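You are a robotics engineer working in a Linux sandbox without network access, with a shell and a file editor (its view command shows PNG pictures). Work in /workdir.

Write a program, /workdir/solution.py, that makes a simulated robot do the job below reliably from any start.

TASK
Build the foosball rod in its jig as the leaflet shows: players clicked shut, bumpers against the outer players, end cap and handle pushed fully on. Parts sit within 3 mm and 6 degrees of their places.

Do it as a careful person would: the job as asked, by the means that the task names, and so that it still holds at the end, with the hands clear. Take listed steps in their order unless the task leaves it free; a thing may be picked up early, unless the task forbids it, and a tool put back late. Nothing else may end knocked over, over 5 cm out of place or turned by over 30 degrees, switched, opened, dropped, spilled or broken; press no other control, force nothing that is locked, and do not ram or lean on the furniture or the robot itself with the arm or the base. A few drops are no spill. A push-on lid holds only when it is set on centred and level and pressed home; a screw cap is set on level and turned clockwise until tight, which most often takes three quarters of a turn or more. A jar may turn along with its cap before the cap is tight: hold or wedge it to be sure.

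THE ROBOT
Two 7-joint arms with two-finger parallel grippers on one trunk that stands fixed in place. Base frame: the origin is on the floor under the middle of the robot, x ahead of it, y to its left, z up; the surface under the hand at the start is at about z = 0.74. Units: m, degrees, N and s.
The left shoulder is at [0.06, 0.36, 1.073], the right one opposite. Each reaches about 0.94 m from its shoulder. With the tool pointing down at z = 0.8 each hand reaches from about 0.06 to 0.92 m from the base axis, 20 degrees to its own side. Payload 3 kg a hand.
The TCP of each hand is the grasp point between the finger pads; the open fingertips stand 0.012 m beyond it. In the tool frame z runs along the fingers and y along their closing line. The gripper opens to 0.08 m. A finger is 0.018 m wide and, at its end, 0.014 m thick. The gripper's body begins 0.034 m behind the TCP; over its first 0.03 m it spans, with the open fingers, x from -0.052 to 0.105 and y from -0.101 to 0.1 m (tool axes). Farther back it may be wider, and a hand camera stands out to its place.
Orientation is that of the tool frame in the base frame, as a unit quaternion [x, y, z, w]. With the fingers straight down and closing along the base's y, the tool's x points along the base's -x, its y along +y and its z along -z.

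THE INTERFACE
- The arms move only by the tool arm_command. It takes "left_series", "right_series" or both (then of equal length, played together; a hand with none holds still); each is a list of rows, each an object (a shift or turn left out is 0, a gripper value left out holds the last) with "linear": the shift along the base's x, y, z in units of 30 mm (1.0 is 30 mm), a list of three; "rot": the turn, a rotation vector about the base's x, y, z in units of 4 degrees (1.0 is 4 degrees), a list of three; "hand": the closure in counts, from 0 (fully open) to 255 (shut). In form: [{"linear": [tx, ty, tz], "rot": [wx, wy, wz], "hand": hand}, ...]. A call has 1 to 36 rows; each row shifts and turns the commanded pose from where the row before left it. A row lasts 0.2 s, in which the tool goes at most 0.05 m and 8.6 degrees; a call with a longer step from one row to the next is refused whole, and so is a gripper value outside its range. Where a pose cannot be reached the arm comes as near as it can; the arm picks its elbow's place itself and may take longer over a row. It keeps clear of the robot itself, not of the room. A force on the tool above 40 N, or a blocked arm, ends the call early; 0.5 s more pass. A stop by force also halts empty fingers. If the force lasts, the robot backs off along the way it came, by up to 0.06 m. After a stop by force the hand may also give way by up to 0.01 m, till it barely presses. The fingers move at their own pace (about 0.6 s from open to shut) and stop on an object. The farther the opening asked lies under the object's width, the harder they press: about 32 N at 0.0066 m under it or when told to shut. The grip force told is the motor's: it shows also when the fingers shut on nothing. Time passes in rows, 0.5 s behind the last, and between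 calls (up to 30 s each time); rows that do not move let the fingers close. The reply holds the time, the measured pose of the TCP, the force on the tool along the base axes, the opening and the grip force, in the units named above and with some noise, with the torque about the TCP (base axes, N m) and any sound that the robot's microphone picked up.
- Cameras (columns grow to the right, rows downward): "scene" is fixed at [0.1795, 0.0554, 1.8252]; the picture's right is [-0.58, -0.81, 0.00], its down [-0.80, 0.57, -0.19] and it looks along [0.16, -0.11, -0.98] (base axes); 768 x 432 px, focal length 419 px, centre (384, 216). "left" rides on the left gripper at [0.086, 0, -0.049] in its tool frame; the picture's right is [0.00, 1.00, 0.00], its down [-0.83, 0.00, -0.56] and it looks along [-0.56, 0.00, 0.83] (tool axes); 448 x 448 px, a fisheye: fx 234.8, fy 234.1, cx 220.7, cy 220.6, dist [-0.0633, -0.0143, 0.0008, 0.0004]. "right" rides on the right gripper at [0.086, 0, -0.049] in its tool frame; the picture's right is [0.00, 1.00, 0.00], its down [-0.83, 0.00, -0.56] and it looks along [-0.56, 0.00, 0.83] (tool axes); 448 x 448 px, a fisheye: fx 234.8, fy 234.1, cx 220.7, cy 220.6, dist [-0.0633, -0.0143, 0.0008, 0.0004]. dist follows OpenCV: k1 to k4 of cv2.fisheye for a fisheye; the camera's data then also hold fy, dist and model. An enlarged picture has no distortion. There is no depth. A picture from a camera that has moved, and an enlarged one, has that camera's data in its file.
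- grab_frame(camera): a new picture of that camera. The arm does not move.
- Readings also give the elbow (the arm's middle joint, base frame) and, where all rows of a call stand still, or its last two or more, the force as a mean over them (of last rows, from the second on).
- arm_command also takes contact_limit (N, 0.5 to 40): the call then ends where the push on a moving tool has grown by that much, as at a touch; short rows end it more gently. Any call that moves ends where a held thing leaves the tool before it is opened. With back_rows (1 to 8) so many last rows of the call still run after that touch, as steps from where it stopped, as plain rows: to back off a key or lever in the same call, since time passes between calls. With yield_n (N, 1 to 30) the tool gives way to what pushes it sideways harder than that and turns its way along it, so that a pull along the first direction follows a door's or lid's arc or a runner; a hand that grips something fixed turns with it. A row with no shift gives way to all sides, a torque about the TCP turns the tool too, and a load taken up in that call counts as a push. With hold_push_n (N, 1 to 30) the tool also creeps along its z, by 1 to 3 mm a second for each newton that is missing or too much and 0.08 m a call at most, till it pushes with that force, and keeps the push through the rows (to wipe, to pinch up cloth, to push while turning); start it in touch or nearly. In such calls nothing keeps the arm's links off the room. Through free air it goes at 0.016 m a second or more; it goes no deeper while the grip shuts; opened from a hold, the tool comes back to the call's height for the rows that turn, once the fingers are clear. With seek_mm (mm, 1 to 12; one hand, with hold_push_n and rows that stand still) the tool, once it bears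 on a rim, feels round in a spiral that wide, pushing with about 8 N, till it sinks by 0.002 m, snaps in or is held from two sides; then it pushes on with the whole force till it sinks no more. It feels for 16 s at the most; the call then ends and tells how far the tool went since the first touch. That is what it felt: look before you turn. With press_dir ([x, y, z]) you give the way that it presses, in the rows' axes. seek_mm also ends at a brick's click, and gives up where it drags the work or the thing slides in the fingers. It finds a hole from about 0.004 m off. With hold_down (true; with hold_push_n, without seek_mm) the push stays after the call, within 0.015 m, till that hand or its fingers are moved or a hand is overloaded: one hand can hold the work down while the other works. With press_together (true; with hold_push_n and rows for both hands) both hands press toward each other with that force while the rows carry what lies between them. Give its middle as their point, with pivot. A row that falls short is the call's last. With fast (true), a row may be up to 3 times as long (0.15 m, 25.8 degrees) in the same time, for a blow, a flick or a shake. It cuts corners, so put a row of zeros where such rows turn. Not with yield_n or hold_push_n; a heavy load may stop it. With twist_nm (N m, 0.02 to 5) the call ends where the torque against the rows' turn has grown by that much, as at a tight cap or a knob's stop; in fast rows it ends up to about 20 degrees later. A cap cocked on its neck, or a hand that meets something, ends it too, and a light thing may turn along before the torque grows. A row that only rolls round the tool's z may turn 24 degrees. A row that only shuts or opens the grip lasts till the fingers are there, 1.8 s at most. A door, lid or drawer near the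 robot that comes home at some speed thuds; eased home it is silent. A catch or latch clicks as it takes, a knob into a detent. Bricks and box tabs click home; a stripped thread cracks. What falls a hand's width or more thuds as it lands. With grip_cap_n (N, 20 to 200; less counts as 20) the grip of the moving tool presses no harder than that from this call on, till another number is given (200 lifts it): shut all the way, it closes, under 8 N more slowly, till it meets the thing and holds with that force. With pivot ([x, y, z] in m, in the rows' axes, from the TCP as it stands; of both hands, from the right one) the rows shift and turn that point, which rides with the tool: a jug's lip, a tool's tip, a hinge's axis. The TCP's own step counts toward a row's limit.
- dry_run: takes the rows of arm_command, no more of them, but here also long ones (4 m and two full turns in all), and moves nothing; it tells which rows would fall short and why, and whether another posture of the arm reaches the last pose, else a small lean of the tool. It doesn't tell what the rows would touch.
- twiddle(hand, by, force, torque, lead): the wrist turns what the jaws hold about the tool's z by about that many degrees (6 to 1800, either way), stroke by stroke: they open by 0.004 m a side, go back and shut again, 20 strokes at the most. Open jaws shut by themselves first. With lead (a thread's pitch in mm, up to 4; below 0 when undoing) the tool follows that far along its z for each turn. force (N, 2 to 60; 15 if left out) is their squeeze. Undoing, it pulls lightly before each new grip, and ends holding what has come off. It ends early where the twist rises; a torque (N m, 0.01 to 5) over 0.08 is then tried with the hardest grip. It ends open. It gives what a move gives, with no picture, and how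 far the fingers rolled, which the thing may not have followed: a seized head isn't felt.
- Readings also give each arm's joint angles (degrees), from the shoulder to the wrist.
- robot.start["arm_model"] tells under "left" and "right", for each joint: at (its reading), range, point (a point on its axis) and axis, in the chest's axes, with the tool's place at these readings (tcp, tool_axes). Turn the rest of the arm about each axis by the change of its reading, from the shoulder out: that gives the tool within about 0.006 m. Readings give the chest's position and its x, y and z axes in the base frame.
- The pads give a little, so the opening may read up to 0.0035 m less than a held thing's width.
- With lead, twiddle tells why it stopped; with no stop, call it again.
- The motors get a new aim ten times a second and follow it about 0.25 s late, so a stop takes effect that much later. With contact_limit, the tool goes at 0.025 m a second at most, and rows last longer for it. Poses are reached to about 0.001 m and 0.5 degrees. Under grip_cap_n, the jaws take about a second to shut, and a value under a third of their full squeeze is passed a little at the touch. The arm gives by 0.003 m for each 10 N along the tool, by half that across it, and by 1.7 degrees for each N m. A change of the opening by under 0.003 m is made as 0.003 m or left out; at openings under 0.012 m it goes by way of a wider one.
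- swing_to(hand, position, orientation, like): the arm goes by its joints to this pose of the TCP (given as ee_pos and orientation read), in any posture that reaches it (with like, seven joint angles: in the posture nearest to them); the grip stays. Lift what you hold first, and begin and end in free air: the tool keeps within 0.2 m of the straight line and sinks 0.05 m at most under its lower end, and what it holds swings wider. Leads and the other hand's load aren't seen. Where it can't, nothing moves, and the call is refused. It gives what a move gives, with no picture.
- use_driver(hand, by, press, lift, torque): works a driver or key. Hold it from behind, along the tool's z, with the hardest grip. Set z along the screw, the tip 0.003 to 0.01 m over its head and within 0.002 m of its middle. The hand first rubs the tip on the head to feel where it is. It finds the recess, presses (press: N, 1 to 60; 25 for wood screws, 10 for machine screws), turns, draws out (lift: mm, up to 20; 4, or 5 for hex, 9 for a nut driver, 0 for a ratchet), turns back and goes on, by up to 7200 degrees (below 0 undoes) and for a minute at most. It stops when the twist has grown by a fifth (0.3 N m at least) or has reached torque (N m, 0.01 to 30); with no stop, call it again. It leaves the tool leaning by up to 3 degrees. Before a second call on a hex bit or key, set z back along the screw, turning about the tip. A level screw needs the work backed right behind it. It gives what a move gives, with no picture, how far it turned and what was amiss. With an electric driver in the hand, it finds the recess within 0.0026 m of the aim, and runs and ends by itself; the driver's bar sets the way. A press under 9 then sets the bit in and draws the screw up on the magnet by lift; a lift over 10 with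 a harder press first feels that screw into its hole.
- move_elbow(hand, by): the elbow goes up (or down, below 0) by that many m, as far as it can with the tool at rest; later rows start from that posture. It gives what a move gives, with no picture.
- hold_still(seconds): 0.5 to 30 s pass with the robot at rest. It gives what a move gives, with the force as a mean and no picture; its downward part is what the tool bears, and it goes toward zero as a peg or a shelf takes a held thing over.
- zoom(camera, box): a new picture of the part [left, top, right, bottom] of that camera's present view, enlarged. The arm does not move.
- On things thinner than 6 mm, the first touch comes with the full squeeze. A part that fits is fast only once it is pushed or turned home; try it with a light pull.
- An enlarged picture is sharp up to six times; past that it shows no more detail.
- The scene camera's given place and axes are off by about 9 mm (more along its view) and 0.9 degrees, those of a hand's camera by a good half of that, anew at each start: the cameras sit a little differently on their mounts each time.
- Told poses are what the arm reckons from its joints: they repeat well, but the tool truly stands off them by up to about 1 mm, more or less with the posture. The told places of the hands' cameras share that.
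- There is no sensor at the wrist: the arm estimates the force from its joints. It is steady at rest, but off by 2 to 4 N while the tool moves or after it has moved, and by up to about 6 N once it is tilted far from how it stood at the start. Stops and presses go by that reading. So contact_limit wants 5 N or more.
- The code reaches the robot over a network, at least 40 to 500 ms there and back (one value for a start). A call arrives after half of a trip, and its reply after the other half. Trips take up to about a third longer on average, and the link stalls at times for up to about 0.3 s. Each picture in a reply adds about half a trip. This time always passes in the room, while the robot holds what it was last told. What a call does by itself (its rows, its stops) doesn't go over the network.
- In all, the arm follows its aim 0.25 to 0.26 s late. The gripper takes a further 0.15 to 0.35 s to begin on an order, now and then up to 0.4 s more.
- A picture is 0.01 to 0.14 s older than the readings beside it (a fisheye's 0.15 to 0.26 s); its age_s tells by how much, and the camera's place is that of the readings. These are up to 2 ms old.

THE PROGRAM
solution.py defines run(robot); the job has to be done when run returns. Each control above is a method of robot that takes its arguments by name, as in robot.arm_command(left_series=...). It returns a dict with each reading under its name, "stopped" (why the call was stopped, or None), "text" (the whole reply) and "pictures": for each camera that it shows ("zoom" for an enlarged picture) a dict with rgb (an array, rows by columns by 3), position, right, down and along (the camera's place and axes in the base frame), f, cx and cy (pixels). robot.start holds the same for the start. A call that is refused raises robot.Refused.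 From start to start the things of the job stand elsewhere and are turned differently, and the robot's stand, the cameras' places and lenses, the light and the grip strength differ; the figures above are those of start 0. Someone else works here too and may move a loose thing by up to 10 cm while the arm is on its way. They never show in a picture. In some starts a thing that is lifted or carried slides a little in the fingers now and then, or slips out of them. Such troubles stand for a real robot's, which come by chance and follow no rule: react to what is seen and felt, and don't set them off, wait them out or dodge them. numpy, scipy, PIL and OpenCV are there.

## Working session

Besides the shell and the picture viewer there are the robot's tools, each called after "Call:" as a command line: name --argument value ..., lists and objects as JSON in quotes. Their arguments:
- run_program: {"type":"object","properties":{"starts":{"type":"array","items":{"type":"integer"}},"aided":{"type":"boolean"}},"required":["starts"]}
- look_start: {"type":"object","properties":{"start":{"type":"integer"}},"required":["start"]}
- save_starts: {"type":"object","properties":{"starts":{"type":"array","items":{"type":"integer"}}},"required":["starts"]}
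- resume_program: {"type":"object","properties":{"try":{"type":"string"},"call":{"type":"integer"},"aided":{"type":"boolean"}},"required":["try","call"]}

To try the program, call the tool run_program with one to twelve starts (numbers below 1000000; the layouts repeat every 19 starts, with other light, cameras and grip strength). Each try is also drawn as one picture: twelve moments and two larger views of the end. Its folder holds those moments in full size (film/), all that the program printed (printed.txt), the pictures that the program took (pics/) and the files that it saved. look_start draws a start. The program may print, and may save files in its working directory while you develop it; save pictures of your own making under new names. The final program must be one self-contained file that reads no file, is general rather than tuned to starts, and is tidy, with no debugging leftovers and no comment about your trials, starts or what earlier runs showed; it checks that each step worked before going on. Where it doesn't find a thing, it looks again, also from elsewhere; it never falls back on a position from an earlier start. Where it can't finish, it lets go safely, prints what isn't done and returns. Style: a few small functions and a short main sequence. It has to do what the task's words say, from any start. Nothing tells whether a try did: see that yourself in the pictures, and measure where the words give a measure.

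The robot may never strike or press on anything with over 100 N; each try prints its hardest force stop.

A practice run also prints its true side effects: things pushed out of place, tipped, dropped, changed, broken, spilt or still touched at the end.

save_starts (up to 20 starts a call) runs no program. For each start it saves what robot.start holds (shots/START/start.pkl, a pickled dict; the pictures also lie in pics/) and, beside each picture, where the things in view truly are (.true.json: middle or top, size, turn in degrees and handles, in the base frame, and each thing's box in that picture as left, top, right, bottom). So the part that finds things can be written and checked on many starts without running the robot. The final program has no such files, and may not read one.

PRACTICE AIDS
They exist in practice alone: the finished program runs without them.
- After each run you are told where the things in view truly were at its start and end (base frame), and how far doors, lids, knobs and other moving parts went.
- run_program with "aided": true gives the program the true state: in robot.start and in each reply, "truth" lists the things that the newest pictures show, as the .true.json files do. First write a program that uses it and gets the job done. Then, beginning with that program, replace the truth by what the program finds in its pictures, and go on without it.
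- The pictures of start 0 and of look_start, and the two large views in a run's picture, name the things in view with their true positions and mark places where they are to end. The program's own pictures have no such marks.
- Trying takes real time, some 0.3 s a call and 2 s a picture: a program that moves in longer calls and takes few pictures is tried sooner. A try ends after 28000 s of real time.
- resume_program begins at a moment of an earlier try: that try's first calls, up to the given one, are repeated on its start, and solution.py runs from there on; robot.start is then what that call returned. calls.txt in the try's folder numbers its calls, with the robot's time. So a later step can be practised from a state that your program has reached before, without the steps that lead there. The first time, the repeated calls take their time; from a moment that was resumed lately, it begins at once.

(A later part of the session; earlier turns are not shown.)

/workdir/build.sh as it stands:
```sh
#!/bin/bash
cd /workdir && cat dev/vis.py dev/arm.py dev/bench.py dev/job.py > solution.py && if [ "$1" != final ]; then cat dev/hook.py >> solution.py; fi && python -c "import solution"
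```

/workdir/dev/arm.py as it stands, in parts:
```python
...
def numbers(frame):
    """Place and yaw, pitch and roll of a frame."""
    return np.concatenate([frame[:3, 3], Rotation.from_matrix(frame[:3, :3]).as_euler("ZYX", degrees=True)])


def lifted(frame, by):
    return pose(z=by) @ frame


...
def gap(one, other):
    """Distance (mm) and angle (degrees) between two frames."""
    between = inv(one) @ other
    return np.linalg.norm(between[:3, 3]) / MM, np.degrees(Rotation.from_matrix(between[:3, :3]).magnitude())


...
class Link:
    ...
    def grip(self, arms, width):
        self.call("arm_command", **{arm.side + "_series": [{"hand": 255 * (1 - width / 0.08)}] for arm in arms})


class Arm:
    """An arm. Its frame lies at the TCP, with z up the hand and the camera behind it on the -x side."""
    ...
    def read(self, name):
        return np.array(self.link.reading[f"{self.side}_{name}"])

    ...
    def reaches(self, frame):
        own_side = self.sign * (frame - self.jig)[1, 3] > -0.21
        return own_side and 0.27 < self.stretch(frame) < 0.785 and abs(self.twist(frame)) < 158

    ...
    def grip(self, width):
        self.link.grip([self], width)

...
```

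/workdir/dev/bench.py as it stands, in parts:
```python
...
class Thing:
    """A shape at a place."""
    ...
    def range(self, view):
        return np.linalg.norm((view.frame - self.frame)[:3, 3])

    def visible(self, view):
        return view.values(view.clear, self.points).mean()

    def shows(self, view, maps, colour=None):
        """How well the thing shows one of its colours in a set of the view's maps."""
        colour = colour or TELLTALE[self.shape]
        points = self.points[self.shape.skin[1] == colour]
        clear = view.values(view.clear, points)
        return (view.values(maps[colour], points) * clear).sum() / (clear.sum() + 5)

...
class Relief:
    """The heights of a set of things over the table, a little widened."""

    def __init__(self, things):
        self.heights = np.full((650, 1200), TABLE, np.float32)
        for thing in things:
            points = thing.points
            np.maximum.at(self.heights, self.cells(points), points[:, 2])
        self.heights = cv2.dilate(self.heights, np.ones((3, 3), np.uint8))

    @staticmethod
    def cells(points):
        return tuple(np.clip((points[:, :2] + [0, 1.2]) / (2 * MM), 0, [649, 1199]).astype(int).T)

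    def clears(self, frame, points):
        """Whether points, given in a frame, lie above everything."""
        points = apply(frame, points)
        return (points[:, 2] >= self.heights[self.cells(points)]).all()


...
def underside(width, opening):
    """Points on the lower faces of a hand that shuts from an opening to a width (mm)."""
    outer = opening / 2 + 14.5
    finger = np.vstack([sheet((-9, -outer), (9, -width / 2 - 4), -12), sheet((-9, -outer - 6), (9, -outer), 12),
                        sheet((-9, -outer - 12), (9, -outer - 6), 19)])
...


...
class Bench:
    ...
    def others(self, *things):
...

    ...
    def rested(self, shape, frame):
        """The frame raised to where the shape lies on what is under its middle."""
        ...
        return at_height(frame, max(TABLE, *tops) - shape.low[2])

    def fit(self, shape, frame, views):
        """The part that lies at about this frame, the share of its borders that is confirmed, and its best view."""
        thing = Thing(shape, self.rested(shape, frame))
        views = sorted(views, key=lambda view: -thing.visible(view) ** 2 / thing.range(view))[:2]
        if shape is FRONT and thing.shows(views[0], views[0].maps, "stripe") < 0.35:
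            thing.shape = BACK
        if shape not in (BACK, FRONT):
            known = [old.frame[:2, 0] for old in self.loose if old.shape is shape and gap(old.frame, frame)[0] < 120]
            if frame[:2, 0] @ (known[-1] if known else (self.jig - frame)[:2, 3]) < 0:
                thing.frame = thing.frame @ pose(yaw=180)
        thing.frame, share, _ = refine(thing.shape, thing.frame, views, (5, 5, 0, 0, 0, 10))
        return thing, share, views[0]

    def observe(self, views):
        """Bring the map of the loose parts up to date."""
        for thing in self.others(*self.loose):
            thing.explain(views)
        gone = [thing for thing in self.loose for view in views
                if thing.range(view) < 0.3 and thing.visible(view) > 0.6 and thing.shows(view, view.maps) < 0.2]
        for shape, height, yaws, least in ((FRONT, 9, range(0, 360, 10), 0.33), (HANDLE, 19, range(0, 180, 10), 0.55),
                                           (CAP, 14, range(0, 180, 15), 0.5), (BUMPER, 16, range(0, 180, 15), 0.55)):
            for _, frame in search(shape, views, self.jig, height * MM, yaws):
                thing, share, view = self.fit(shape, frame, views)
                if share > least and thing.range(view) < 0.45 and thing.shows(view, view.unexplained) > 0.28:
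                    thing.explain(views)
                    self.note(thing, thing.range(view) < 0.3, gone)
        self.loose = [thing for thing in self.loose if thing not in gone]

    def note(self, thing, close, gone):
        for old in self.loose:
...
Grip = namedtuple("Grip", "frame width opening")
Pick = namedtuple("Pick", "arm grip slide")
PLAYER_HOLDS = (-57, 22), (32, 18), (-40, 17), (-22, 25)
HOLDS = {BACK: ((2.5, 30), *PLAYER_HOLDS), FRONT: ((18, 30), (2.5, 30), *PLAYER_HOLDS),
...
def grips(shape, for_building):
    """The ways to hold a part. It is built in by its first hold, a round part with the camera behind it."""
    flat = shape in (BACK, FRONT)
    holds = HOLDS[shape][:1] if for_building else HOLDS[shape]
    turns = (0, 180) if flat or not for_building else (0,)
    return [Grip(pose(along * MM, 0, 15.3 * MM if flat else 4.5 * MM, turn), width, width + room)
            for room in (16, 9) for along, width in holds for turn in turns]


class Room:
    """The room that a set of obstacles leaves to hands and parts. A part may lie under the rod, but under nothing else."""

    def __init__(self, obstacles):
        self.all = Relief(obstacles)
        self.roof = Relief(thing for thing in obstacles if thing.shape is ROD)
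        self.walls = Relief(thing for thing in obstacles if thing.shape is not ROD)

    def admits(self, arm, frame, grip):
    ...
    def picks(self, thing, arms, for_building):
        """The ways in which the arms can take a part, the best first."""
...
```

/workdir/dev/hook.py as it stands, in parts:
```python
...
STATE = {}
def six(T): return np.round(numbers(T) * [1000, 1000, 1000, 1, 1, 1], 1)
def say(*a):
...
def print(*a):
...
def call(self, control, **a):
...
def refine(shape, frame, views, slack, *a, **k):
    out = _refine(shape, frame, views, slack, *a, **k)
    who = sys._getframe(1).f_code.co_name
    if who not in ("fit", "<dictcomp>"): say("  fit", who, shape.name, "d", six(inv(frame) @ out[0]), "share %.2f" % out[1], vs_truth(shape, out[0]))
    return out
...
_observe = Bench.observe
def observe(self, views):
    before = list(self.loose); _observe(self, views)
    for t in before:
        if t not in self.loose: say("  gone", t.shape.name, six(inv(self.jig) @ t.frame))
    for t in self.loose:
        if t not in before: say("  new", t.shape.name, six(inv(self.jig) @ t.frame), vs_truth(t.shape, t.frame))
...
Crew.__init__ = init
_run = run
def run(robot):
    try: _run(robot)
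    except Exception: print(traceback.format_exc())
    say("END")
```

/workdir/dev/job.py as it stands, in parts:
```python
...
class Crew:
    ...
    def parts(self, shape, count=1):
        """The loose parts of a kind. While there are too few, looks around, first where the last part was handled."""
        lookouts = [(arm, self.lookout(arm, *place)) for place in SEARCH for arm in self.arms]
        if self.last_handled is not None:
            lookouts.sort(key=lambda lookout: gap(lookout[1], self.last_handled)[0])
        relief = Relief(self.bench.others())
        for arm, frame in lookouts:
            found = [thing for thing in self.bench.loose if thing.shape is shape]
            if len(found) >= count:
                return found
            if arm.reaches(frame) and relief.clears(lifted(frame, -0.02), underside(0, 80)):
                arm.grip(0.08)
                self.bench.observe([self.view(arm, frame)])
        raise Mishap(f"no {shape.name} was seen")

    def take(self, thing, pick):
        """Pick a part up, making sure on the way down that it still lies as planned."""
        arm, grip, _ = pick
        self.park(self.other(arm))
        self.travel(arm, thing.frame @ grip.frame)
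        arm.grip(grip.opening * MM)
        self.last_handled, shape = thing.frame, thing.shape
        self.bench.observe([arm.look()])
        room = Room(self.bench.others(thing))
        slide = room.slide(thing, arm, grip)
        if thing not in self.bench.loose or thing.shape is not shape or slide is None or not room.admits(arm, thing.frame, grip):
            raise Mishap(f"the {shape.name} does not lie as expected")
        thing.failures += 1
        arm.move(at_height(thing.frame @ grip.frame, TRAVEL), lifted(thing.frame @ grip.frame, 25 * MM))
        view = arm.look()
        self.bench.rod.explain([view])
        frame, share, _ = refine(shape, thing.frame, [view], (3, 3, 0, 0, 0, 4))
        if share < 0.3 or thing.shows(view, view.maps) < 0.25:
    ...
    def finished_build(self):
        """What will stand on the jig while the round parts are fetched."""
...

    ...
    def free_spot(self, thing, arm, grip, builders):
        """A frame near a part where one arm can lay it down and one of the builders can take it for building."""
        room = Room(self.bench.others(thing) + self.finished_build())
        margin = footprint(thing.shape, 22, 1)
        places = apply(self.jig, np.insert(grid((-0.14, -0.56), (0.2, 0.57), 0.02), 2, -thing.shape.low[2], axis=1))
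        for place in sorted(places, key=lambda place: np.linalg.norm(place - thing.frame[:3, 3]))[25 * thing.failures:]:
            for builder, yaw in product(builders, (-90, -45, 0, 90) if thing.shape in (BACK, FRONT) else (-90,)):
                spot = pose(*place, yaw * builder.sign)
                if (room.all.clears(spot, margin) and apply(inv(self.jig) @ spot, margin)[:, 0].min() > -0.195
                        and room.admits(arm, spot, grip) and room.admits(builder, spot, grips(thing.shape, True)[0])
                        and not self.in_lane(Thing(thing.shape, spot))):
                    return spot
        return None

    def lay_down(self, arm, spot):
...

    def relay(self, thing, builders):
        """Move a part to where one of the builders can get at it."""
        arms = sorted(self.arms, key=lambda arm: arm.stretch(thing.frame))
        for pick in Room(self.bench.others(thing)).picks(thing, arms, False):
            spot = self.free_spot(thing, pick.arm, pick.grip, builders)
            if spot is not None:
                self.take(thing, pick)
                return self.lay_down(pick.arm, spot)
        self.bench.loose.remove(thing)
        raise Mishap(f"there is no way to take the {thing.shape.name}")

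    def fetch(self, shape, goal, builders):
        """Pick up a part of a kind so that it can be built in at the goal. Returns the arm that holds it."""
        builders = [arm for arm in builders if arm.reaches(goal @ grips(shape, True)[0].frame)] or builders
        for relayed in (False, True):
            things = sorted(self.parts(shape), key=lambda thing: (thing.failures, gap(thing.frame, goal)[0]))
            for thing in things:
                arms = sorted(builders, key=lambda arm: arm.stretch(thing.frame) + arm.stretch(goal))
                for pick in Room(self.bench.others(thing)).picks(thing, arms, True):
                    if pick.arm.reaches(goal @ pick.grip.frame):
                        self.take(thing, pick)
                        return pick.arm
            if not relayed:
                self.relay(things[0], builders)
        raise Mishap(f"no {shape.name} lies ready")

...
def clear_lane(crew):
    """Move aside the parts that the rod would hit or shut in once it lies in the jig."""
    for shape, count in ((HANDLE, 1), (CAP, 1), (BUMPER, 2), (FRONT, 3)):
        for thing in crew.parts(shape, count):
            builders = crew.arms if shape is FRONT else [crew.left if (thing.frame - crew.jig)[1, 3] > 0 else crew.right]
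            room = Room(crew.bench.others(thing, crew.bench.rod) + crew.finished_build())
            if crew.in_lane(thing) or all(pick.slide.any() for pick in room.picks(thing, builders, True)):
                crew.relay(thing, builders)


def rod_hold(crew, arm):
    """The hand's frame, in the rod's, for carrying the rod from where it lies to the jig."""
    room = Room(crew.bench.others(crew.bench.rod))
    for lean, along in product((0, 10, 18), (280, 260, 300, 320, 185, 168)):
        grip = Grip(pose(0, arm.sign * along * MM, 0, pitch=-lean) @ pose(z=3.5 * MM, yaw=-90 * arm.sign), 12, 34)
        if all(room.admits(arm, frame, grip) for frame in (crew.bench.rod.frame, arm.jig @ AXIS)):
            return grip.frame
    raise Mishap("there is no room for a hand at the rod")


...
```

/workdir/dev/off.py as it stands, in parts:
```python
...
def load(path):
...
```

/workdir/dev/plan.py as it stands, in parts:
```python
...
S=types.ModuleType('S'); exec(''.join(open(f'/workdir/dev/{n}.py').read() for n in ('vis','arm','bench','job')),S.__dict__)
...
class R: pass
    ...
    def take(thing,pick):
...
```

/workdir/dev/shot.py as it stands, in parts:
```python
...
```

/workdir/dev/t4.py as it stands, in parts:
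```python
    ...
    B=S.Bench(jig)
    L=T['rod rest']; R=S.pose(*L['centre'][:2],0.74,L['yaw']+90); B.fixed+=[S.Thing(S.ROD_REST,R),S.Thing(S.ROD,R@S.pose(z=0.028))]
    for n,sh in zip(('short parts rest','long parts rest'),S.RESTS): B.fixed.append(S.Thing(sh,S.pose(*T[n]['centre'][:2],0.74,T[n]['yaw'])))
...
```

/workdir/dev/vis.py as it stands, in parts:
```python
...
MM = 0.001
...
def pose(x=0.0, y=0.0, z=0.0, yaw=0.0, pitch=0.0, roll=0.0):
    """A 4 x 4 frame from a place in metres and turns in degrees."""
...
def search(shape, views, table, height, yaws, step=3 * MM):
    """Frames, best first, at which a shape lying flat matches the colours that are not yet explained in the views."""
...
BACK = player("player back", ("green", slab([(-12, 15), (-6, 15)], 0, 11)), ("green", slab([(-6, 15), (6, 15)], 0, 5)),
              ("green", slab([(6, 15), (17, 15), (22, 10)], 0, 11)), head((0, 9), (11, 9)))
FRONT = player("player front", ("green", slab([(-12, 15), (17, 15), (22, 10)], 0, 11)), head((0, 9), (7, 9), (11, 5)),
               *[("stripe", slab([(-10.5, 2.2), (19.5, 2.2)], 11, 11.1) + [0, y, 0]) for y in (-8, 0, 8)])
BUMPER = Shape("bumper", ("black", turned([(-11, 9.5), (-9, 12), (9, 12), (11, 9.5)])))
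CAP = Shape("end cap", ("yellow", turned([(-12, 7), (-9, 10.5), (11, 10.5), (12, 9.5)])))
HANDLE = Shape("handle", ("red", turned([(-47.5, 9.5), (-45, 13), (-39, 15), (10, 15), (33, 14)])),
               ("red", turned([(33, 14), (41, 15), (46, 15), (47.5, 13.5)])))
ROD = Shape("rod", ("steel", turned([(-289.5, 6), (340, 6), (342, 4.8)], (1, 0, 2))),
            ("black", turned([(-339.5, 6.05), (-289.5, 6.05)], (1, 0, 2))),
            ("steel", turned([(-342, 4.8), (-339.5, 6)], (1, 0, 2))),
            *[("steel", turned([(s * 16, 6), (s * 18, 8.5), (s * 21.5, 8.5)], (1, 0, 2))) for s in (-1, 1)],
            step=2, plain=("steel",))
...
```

View /workdir/pics/m.png

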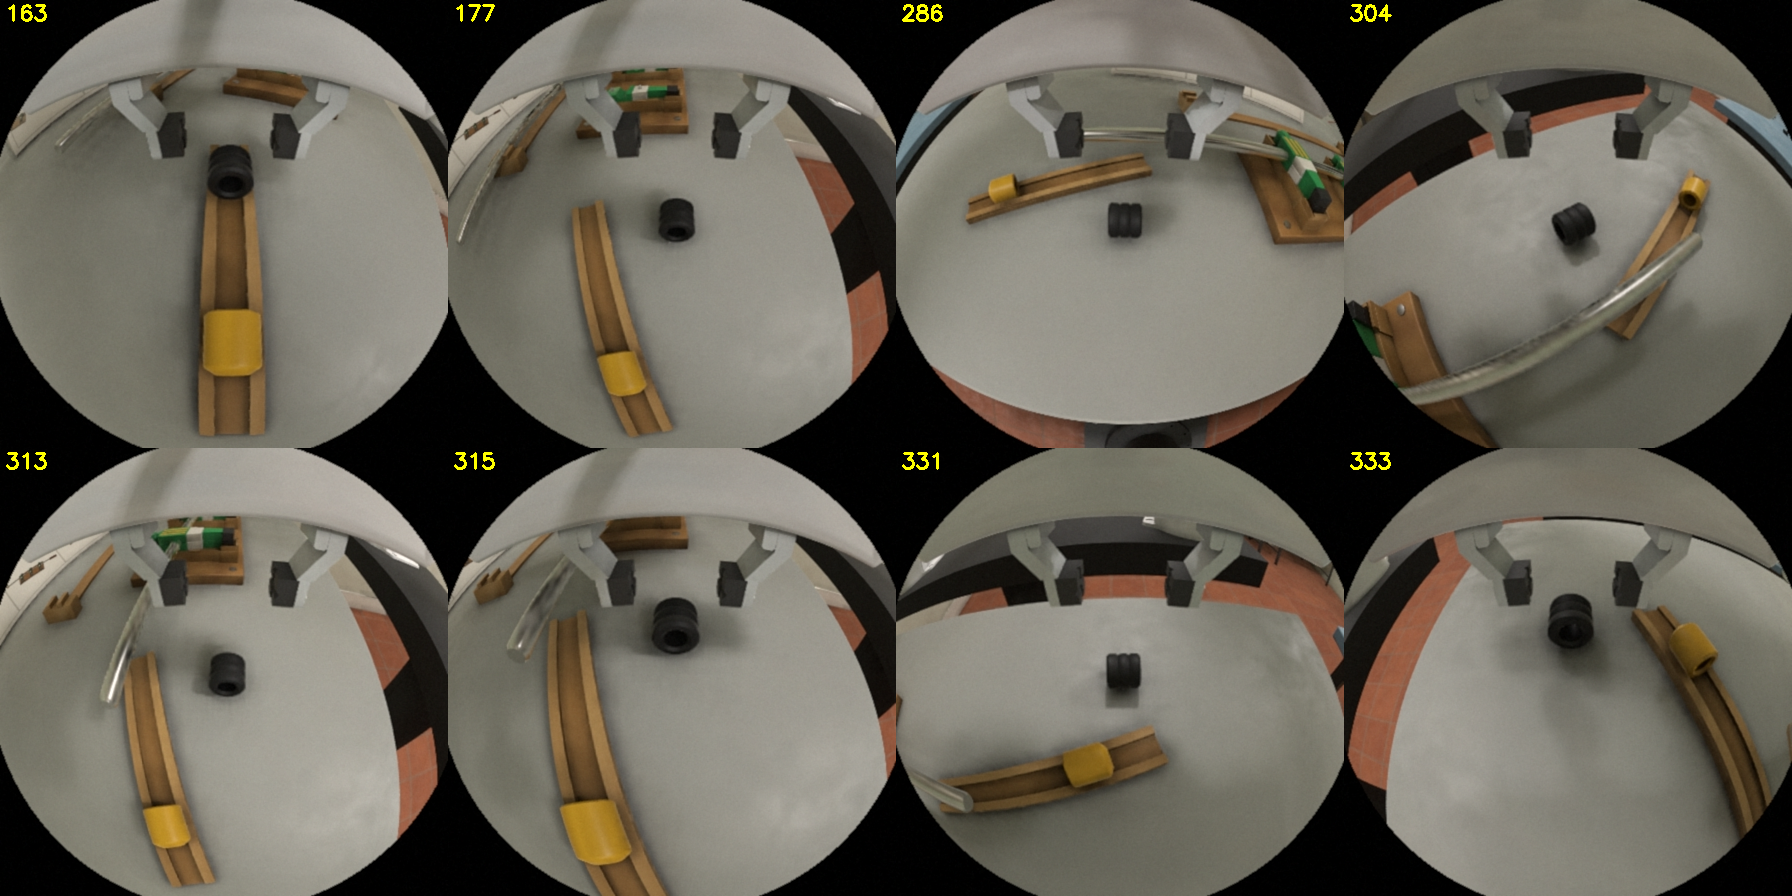

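```bash
cd /workdir && python - <<'E'
s=open('dev/bench.py').read()
a=s.index('    def fit(self, shape'); b=s.index('    def observe(self')
s=s[:a]+'''    def fit(self, shape, frame, views):
        """The part that lies at about this frame, the share of its borders that is confirmed, and its best view."""
        thing = Thing(shape, self.rested(shape, frame))
        views = sorted(views, key=lambda view: -thing.visible(view) ** 2 / thing.range(view))[:2]
        guesses = [thing.frame]
        if shape is FRONT:
            thing.shape = FRONT if thing.shows(views[0], views[0].maps, "stripe") > 0.35 else BACK
        else:
            yaw = self.likely_yaw(shape, frame)
            turns = [(numbers(frame)[3] - yaw + 90) % 180 - 90] if shape is HANDLE else (0, -30, 30, -60, 60, 90)
            guesses = [pose(*thing.frame[:3, 3], yaw + turn) for turn in turns]
        fits = [refine(thing.shape, guess, views, (5, 5, 0, 0, 0, 8)) for guess in guesses]
        thing.frame, share, _ = max(fits, key=lambda fit: fit[1] + 0.08 * (gap(fit[0], guesses[0])[1] < 15))
        return thing, share, views[0]

    def likely_yaw(self, shape, frame):
        """How a round part would lie: as it did before, else along the nearest rest with its opening towards the jig."""
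        for old in self.loose[::-1]:
            if old.shape is shape and gap(old.frame, frame)[0] < 120:
                return numbers(old.frame)[3]
        rest = min(self.fixed[3:], key=lambda rest: gap(rest.frame, frame)[0]).frame
        return numbers(rest)[3] + 180 * (rest[1, 0] * (frame - self.jig)[1, 3] > 0)

'''+s[b:]
s=s.replace('''            for _, frame in search(shape, views, self.jig, height * MM, yaws):
                thing, share, view = self.fit(shape, frame, views)
                if share > least and thing.range(view) < 0.45 and thing.shows(view, view.unexplained) > 0.28:
''','''            for _, frame in search(shape, views, self.jig, height * MM, yaws):
                guess = Thing(shape, self.rested(shape, frame))
                if all(guess.range(view) > 0.45 or guess.shows(view, view.unexplained) < 0.2 for view in views):
                    continue
                thing, share, view = self.fit(shape, frame, views)
                on_table = (thing.frame - self.jig)[0, 3] > -0.187
                if share > least and on_table and thing.visible(view) > 0.4 and thing.shows(view, view.unexplained) > 0.28:
''')
s=s.replace('''    """The heights of a set of things over the table, a little widened."""

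    def __init__(self, things):''','''    """The heights of a set of things over the table, widened by a margin (mm)."""

    def __init__(self, things, margin):''')
s=s.replace("np.ones((3, 3), np.uint8))\n\n    @static","np.ones((margin + 1,) * 2, np.uint8))\n\n    @static")
s=s.replace('''    def __init__(self, obstacles):
        self.all = Relief(obstacles)
        self.roof = Relief(thing for thing in obstacles if thing.shape is ROD)
        self.walls = Relief(thing for thing in obstacles if thing.shape is not ROD)
''','''    def __init__(self, obstacles, margin):
        self.all = Relief(obstacles, margin)
        self.roof = Relief([thing for thing in obstacles if thing.shape is ROD], margin)
        self.walls = Relief([thing for thing in obstacles if thing.shape is not ROD], margin)
''')
a=s.index('PLAYER_HOLDS ='); b=s.index('class Room')
s=s[:a]+'''PLAYER_HOLDS = (-57, 0, 22), (32, 0, 18), (-40, 0, 17), (-22, 0, 25)  # place along the part, turn, width
HOLDS = {BACK: ((2.5, 0, 30), *PLAYER_HOLDS), FRONT: ((18, 0, 30), (2.5, 0, 30), *PLAYER_HOLDS),
         BUMPER: ((-2, 0, 24), (0, 90, 22)), CAP: ((0, 0, 21), (0, 90, 24)), HANDLE: ((0, 0, 30), (-28, 0, 30), (28, 0, 30))}


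def grips(shape, for_building):
    """The ways to hold a part. It is built in by its first hold, the cap and the handle with the camera behind them."""
    holds = HOLDS[shape][:1] if for_building else HOLDS[shape]
    flips = (0,) if for_building and shape in (CAP, HANDLE) else (0, 180)
    height = (15.3 if shape in (BACK, FRONT) else 4.5) * MM
    return [Grip(pose(along * MM, 0, height, turn + flip), width, width + room)
            for room in (16, 9) for along, turn, width in holds for flip in flips]


'''+s[b:]
s=s.replace('''flips = (0,) if for_building and shape in (CAP, HANDLE) else (0, 180)''','''flips = (0,) if for_building and shape not in (BACK, FRONT) else (0, 180)''').replace("the cap and the handle with the camera behind them","a round part with the camera behind it")
open('dev/bench.py','w').write(s)

s=open('dev/job.py').read()
s=s.replace('''        relief = Relief(self.bench.others())
        for arm, frame in lookouts:
            found = [thing for thing in self.bench.loose if thing.shape is shape]
            if len(found) >= count:
                return found
            if arm.reaches(frame) and relief.clears(lifted(frame, -0.02), underside(0, 80)):
                arm.grip(0.08)
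                self.bench.observe([self.view(arm, frame)])
''','''        relief, views = Relief(self.bench.others(), 10), []
        for arm, frame in lookouts:
            found = [thing for thing in self.bench.loose if thing.shape is shape]
            if len(found) >= count:
                return found
            if arm.reaches(frame) and relief.clears(lifted(frame, -0.02), underside(0, 80)):
                arm.grip(0.08)
                views.append(self.view(arm, frame))
                self.bench.observe(views[-3:])
''')
s=s.replace("room = Room(self.bench.others(thing))\n        slide","room = Room(self.bench.others(thing), 2)\n        slide")
s=s.replace("Room(self.bench.others(thing) + self.finished_build())","Room(self.bench.others(thing) + self.finished_build(), 6)")
s=s.replace('''        for pick in Room(self.bench.others(thing)).picks(thing, arms, False):
            spot = self.free_spot(thing, pick.arm, pick.grip, builders)
            if spot is not None:
                self.take(thing, pick)
                return self.lay_down(pick.arm, spot)
''','''        for margin in (6, 4, 2):
            for pick in Room(self.bench.others(thing), margin).picks(thing, arms, False):
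                spot = self.free_spot(thing, pick.arm, pick.grip, builders)
                if spot is not None:
                    self.take(thing, pick)
                    return self.lay_down(pick.arm, spot)
''')
s=s.replace("Room(self.bench.others(thing)).picks(thing, arms, True)","Room(self.bench.others(thing), 4).picks(thing, arms, True)")
s=s.replace("Room(crew.bench.others(thing, crew.bench.rod) + crew.finished_build())","Room(crew.bench.others(thing, crew.bench.rod) + crew.finished_build(), 6)")
s=s.replace("Room(crew.bench.others(crew.bench.rod))","Room(crew.bench.others(crew.bench.rod), 6)")
open('dev/job.py','w').write(s)

s=open('dev/hook.py').read()
s=s.replace('''_run = run
''','''LOOKS = []
_look = Arm.look
def look(self):
    v = _look(self); c = STATE["crew"]; b = c.bench
    pack = lambda L: [(t.shape.name, t.frame) for t in L if t]
    LOOKS.append(dict(call=STATE["calls"], side=self.side, mount=self.mount, hand=self.frame, width=float(self.read("gripper_width")), jig=self.jig,
                      who=sys._getframe(1).f_code.co_name, load=self.load and (self.load.shape.name, self.held), truth=self.link.reading.get("truth"),
                      bench=b and dict(jig=b.jig, fixed=pack(b.fixed), loose=pack(b.loose), built=pack(b.built), rod=pack([b.rod]))))
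    return v
Arm.look = look
_run = run
''').replace('''    say("END")''','''    say("END"); pickle.dump(LOOKS, open("looks.pkl", "wb"))''').replace('("fit", "<dictcomp>")','("fit", "<dictcomp>", "<listcomp>", "find_fixtures")')
open('dev/hook.py','w').write(s)
E
./build.sh; cd dev; sed -i 's/^exec(open.*bench.py.*$/exec(open("\/workdir\/dev\/bench.py").read(),S.__dict__)/; s/B.fixed+=\[S.Thing(S.ROD_REST,R),S.Thing(S.ROD,R@S.pose(z=0.028))\]/B.fixed+=[S.Thing(S.ROD_REST,R),S.Thing(S.ROD_REST,R)]; B.rod=S.Thing(S.ROD,R@S.pose(z=0.028))/' t4.py; sed -i '/^pickle.dump/,$d' t4.py; cat >> t4.py <<'E'
    print('     ',[(th.shape.name[:3],round((six(th.frame)[3]-six(min(B.fixed[3:],key=lambda r:S.gap(r.frame,th.frame)[0]).frame)[3]+90)%180-90)) for th in B.loose if th.shape not in (S.BACK,S.FRONT)])
E
python t4.py; python plan.py | grep -c '!!!'
```

```text
19 10 10 missing [] false [] 1.3
      [('han', 0), ('end', 1), ('bum', -6), ('bum', 0)]
20 10 10 missing [] false [] 1.3
      [('han', 0), ('end', -2), ('bum', -1), ('bum', -8)]
21 10 10 missing [] false [] 1.1
      [('han', 0), ('end', -1), ('bum', 1), ('bum', 0)]
23 10 10 missing [] false [] 1.3
      [('han', 0), ('end', 0), ('bum', 1), ('bum', -1)]
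24 10 10 missing [] false [] 1.3
      [('han', 1), ('end', 7), ('bum', 3), ('bum', 6)]
25 10 10 missing [] false [] 1.3
      [('han', 0), ('end', -10), ('bum', -1), ('bum', 1)]
26 10 10 missing [] false [] 1.3
      [('han', 1), ('end', -10), ('bum', -2), ('bum', -1)]
27 10 10 missing [] false [] 1.2
      [('han', 0), ('end', 6), ('bum', -1), ('bum', -1)]
28 10 10 missing [] false [] 1.2
      [('han', 0), ('end', -1), ('bum', -1), ('bum', 5)]
29 10 10 missing [] false [] 1.2
      [('han', 0), ('end', -7), ('bum', 1), ('bum', -5)]
30 10 10 missing [] false [] 1.2
      [('han', -1), ('end', 0), ('bum', -1), ('bum', -3)]
31 10 10 missing [] false [] 1.3
      [('han', 0), ('end', 1), ('bum', 0), ('bum', 4)]
32 10 10 missing [] false [] 1.4
      [('han', 0), ('end', 2), ('bum', 4), ('bum', 1)]
33 10 10 missing [] false [] 1.2
      [('han', 0), ('end', 9), ('bum', 0), ('bum', 2)]
34 10 10 missing [] false [] 1.2
      [('han', 0), ('end', 6), ('bum', -1), ('bum', -2)]
35 10 10 missing [] false [] 1.1
      [('han', 1), ('end', -1), ('bum', -5), ('bum', -1)]
36 10 10 missing [] false [] 1.3
      [('han', 0), ('end', -7), ('bum', 0), ('bum', -3)]
37 10 10 missing [] false [] 1.4
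      [('han', 0), ('end', 6), ('bum', -6), ('bum', -5)]
0
```

Call:
run_program --starts '[0,11,18,14,5]' --aided true

```text
start 0: the program ran to its end; ended at 849 s after 596 calls; force stops 0; side effects: none; picture: runs/026_start0/film.png
truly, at the start (base frame, m): player back middle [0.372, 0.227, 0.748], turned -76.0 degrees; player back middle [0.554, 0.283, 0.748], turned 89.0 degrees; player back middle [0.402, 0.117, 0.748], turned 98.0 degrees; steel rod middle [0.625, -0.127, 0.768], turned 3.0 degrees; rubber bumper middle [0.523, 0.117, 0.757], turned 95.0 degrees; rubber bumper middle [0.526, -0.379, 0.757], turned 9.0 degrees; end cap middle [0.516, 0.203, 0.756], turned -85.0 degrees; striped player front middle [0.438, -0.432, 0.745], turned -66.0 degrees; striped player front middle [0.384, -0.354, 0.745], turned -79.0 degrees; striped player front middle [0.447, -0.56, 0.745], turned -161.0 degrees; rod handle middle [0.543, -0.48, 0.76], turned 100.0 degrees; short parts rest middle [0.52, 0.161, 0.744], turned -85.0 degrees; rod rest middle [0.625, -0.127, 0.754], turned -87.0 degrees; long parts rest middle [0.538, -0.448, 0.744], turned -81.0 degrees; lid middle [0.97, 0.39, 0.893], turned -80.0 degrees; leaflet middle [0.803, -0.09, 0.873], turned -97.0 degrees
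truly, at the end (base frame, m): player back middle [0.514, -0.141, 0.782], turned -91.0 degrees; player back middle [0.517, -0.007, 0.782], turned -91.0 degrees; player back middle [0.512, -0.266, 0.782], turned -91.0 degrees; steel rod middle [0.526, -0.141, 0.785], turned 178.0 degrees; rubber bumper middle [0.529, 0.023, 0.785], turned 173.0 degrees; rubber bumper middle [0.523, -0.297, 0.785], turned -1.0 degrees; end cap middle [0.533, 0.195, 0.786], turned 0.0 degrees; striped player front middle [0.513, -0.141, 0.79], turned -91.0 degrees; striped player front middle [0.516, -0.007, 0.791], turned -91.0 degrees; striped player front middle [0.511, -0.266, 0.79], turned -92.0 degrees; rod handle middle [0.519, -0.478, 0.785], turned 178.0 degrees; long parts rest middle [0.538, -0.448, 0.744], turned -81.0 degrees; short parts rest middle [0.518, 0.161, 0.744], turned -85.0 degrees
[458] end cap: the end cap does not lie as expected
[541] pressing the ends on: the arm fell short
[552] pressing the ends on: the arm fell short
[567] pressing the ends on: the arm fell short
[578] pressing the ends on: the arm fell short

start 11: the program ran to its end; ended at 2181 s after 1395 calls; force stops 0; side effects: none; picture: runs/026_start11/film.png
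truly, at the start (base frame, m): player back middle [0.386, -0.246, 0.748], turned 40.0 degrees; player back middle [0.381, -0.074, 0.748], turned 4.0 degrees; player back middle [0.649, 0.119, 0.748], turned 134.0 degrees; steel rod middle [0.66, -0.206, 0.768], turned 4.0 degrees; rubber bumper middle [0.504, 0.119, 0.757], turned 109.0 degrees; rubber bumper middle [0.553, -0.434, 0.757], turned -6.0 degrees; end cap middle [0.475, 0.201, 0.756], turned -71.0 degrees; striped player front middle [0.44, -0.47, 0.745], turned -131.0 degrees; striped player front middle [0.399, -0.652, 0.745], turned -107.0 degrees; striped player front middle [0.77, -0.448, 0.745], turned -93.0 degrees; rod handle middle [0.542, -0.536, 0.76], turned 85.0 degrees; long parts rest middle [0.546, -0.504, 0.744], turned -96.0 degrees; short parts rest middle [0.489, 0.161, 0.744], turned -71.0 degrees; rod rest middle [0.661, -0.206, 0.754], turned -86.0 degrees; leaflet middle [0.859, -0.093, 0.873], turned -101.0 degrees
truly, at the end (base frame, m): player back middle [0.498, -0.33, 0.778], turned -90.0 degrees; player back middle [0.498, -0.199, 0.778], turned -90.0 degrees; player back middle [0.499, -0.07, 0.778], turned -90.0 degrees; steel rod middle [0.51, -0.199, 0.781], turned 0.0 degrees; rubber bumper middle [0.511, -0.041, 0.78], turned 0.0 degrees; rubber bumper middle [0.51, -0.356, 0.78], turned 0.0 degrees; end cap middle [0.511, 0.137, 0.78], turned 129.0 degrees; striped player front middle [0.499, -0.07, 0.787], turned -91.0 degrees; striped player front middle [0.498, -0.33, 0.787], turned -90.0 degrees; striped player front middle [0.498, -0.199, 0.787], turned -90.0 degrees; rod handle middle [0.51, -0.536, 0.781], turned 180.0 degrees; long parts rest middle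 [0.545, -0.504, 0.744], turned -96.0 degrees; short parts rest middle [0.49, 0.162, 0.744], turned -70.0 degrees
[458] handle: the arm fell short
[562] handle: no handle was seen
[666] handle: no handle was seen
[770] handle: no handle was seen
[874] handle: no handle was seen
[978] handle: no handle was seen
[1082] handle: no handle was seen
[1186] handle: no handle was seen
[1290] handle: no handle was seen
[1394] handle: no handle was seen
[1394] Not done: handle and what follows it.

start 18: the program ran to its end; ended at 384 s after 242 calls; force stops 0; side effects: none; picture: runs/026_start18/film.png
truly, at the start (base frame, m): player back middle [0.442, 0.089, 0.748], turned 52.0 degrees; player back middle [0.59, 0.313, 0.748], turned -47.0 degrees; player back middle [0.783, 0.215, 0.748], turned 153.0 degrees; steel rod middle [0.747, -0.087, 0.768], turned -5.0 degrees; rubber bumper middle [0.564, 0.09, 0.757], turned 65.0 degrees; rubber bumper middle [0.589, -0.394, 0.757], turned 12.0 degrees; end cap middle [0.601, 0.168, 0.756], turned -115.0 degrees; striped player front middle [0.496, -0.323, 0.745], turned 174.0 degrees; striped player front middle [0.494, -0.54, 0.745], turned 139.0 degrees; striped player front middle [0.486, -0.169, 0.745], turned -11.0 degrees; rod handle middle [0.611, -0.494, 0.76], turned 103.0 degrees; short parts rest middle [0.583, 0.131, 0.744], turned -115.0 degrees; long parts rest middle [0.605, -0.463, 0.744], turned -78.0 degrees; rod rest middle [0.747, -0.087, 0.754], turned -95.0 degrees
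truly, at the end (base frame, m): player back middle [0.598, -0.28, 0.778], turned -90.0 degrees; player back middle [0.598, -0.15, 0.778], turned -90.0 degrees; player back middle [0.598, -0.02, 0.778], turned -90.0 degrees; steel rod middle [0.747, -0.087, 0.768], turned -5.0 degrees; rubber bumper middle [0.505, 0.129, 0.752], turned 1.0 degrees; rubber bumper middle [0.532, -0.431, 0.752], turned -180.0 degrees; end cap middle [0.547, 0.209, 0.751], turned 5.0 degrees; striped player front middle [0.496, -0.323, 0.745], turned 174.0 degrees; striped player front middle [0.494, -0.54, 0.745], turned 139.0 degrees; striped player front middle [0.486, -0.169, 0.745], turned -11.0 degrees; rod handle middle [0.695, -0.509, 0.755], turned 180.0 degrees; short parts rest middle [0.586, 0.129, 0.744], turned -114.0 degrees; rod rest middle [0.747, -0.087, 0.754], turned -95.0 degrees; long parts rest middle [0.607, -0.462, 0.744], turned -78.0 degrees
[242] Traceback (most recent call last):
  File "solution.py", line 1226, in run
    try: _run(robot)
         ~~~~^^^^^^^
  File "solution.py", line 1143, in run
    crew.attempt(what, step, crew, *arguments)
    ~~~~~~~~~~~~^^^^^^^^^^^^^^^^^^^^^^^^^^^^^^
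  File "solution.py", line 1208, in attempt
    return _attempt(self, what, step, *a)
  File "solution.py", line 925, in attempt
    return step(*arguments)
  File "solution.py", line 993, in clear_lane
    crew.relay(thing, builders)
    ~~~~~~~~~~^^^^^^^^^^^^^^^^^
  File "solution.py", line 870, in relay
    self.bench.loose.remove(thing)
    ~~

start 14: the program ran to its end; ended at 1070 s after 700 calls; force stops 0; side effects: none; picture: runs/026_start14/film.png
truly, at the start (base frame, m): player back middle [0.558, 0.305, 0.748], turned 13.0 degrees; player back middle [0.739, 0.17, 0.748], turned 101.0 degrees; player back middle [0.41, -0.1, 0.748], turned 32.0 degrees; steel rod middle [0.728, -0.1, 0.768], turned 2.0 degrees; rubber bumper middle [0.514, 0.105, 0.757], turned 72.0 degrees; rubber bumper middle [0.609, -0.412, 0.757], turned -3.0 degrees; end cap middle [0.54, 0.188, 0.756], turned -108.0 degrees; striped player front middle [0.451, -0.434, 0.745], turned 71.0 degrees; striped player front middle [0.726, -0.439, 0.745], turned -24.0 degrees; striped player front middle [0.466, -0.598, 0.745], turned 137.0 degrees; rod handle middle [0.604, -0.514, 0.76], turned 88.0 degrees; long parts rest middle [0.606, -0.482, 0.744], turned -93.0 degrees; short parts rest middle [0.528, 0.148, 0.744], turned -108.0 degrees; rod rest middle [0.729, -0.1, 0.754], turned -88.0 degrees; leaflet middle [0.917, -0.188, 0.873], turned -88.0 degrees
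truly, at the end (base frame, m): player back middle [0.548, -0.151, 0.778], turned -90.0 degrees; player back middle [0.548, -0.021, 0.778], turned -90.0 degrees; player back middle [0.548, -0.28, 0.778], turned -90.0 degrees; steel rod middle [0.728, -0.1, 0.768], turned 2.0 degrees; rubber bumper middle [0.438, 0.11, 0.752], turned 2.0 degrees; rubber bumper middle [0.499, -0.374, 0.752], turned 0.0 degrees; end cap middle [0.48, 0.191, 0.751], turned 179.0 degrees; striped player front middle [0.451, -0.434, 0.745], turned 71.0 degrees; striped player front middle [0.726, -0.439, 0.745], turned -24.0 degrees; striped player front middle [0.466, -0.598, 0.745], turned 137.0 degrees; rod handle middle [0.676, -0.57, 0.755], turned 0.0 degrees; long parts rest middle [0.606, -0.482, 0.744], turned -93.0 degrees; short parts rest middle [0.531, 0.147, 0.744], turned -108.0 degrees
[223] making room for the rod: there is no way to take the player front
[297] making room for the rod: there is no way to take the player front
[372] making room for the rod: there is no way to take the player front
[447] making room for the rod: there is no way to take the player front
[522] making room for the rod: there is no way to take the player front
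[597] making room for the rod: there is no way to take the player front
[675] making room for the rod: the player front does not lie as expected
[681] making room for the rod: there is no way to take the player front
[690] making room for the rod: there is no way to take the player front
[699] making room for the rod: there is no way to take the player front
[699] Not done: making room for the rod and what follows it.

start 5: the program ran to its end; ended at 788 s after 448 calls; force stops 0; side effects: none; picture: runs/026_start5/film.png
truly, at the start (base frame, m): player back middle [0.487, 0.002, 0.748], turned -19.0 degrees; player back middle [0.473, 0.224, 0.748], turned 2.0 degrees; player back middle [0.531, 0.384, 0.748], turned 14.0 degrees; steel rod middle [0.717, -0.071, 0.768], turned 0.0 degrees; rubber bumper middle [0.646, 0.153, 0.757], turned 90.0 degrees; rubber bumper middle [0.608, -0.334, 0.757], turned -17.0 degrees; end cap middle [0.645, 0.239, 0.756], turned -90.0 degrees; striped player front middle [0.463, -0.16, 0.745], turned -139.0 degrees; striped player front middle [0.475, -0.56, 0.745], turned 150.0 degrees; striped player front middle [0.492, -0.409, 0.745], turned -178.0 degrees; rod handle middle [0.58, -0.433, 0.76], turned 75.0 degrees; long parts rest middle [0.589, -0.401, 0.744], turned -107.0 degrees; short parts rest middle [0.645, 0.198, 0.744], turned -90.0 degrees; rod rest middle [0.718, -0.071, 0.754], turned -90.0 degrees; leaflet middle [0.915, -0.133, 0.873], turned -97.0 degrees
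truly, at the end (base frame, m): player back middle [0.598, -0.23, 0.778], turned -90.0 degrees; player back middle [0.598, -0.101, 0.778], turned -90.0 degrees; player back middle [0.598, 0.03, 0.778], turned -90.0 degrees; steel rod middle [0.61, -0.101, 0.781], turned 0.0 degrees; rubber bumper middle [0.547, 0.16, 0.752], turned 0.0 degrees; rubber bumper middle [0.488, -0.301, 0.752], turned 0.0 degrees; end cap middle [0.645, 0.239, 0.756], turned -82.0 degrees; striped player front middle [0.598, 0.03, 0.787], turned -90.0 degrees; striped player front middle [0.475, -0.56, 0.745], turned 150.0 degrees; striped player front middle [0.492, -0.409, 0.745], turned -178.0 degrees; rod handle middle [0.667, -0.5, 0.755], turned 1.0 degrees; long parts rest middle [0.589, -0.401, 0.744], turned -106.0 degrees; short parts rest middle [0.646, 0.198, 0.744], turned -89.0 degrees
[50] player back: the player back is no longer under the hand
[56] player back: there is no way to take the player back
[62] player back: there is no way to take the player back
[71] player back: the player back does not lie as expected
[309] player front: the arm fell short
[315] player front: the arm fell short
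[350] player front: the arm fell short
[353] player front: the arm fell short
[381] player front: the arm fell short
[384] player front: the arm fell short
[413] player front: the arm fell short
[416] player front: the arm fell short
[444] player front: the arm fell short
[447] player front: the arm fell short
[447] Not done: player front and what follows it.
```

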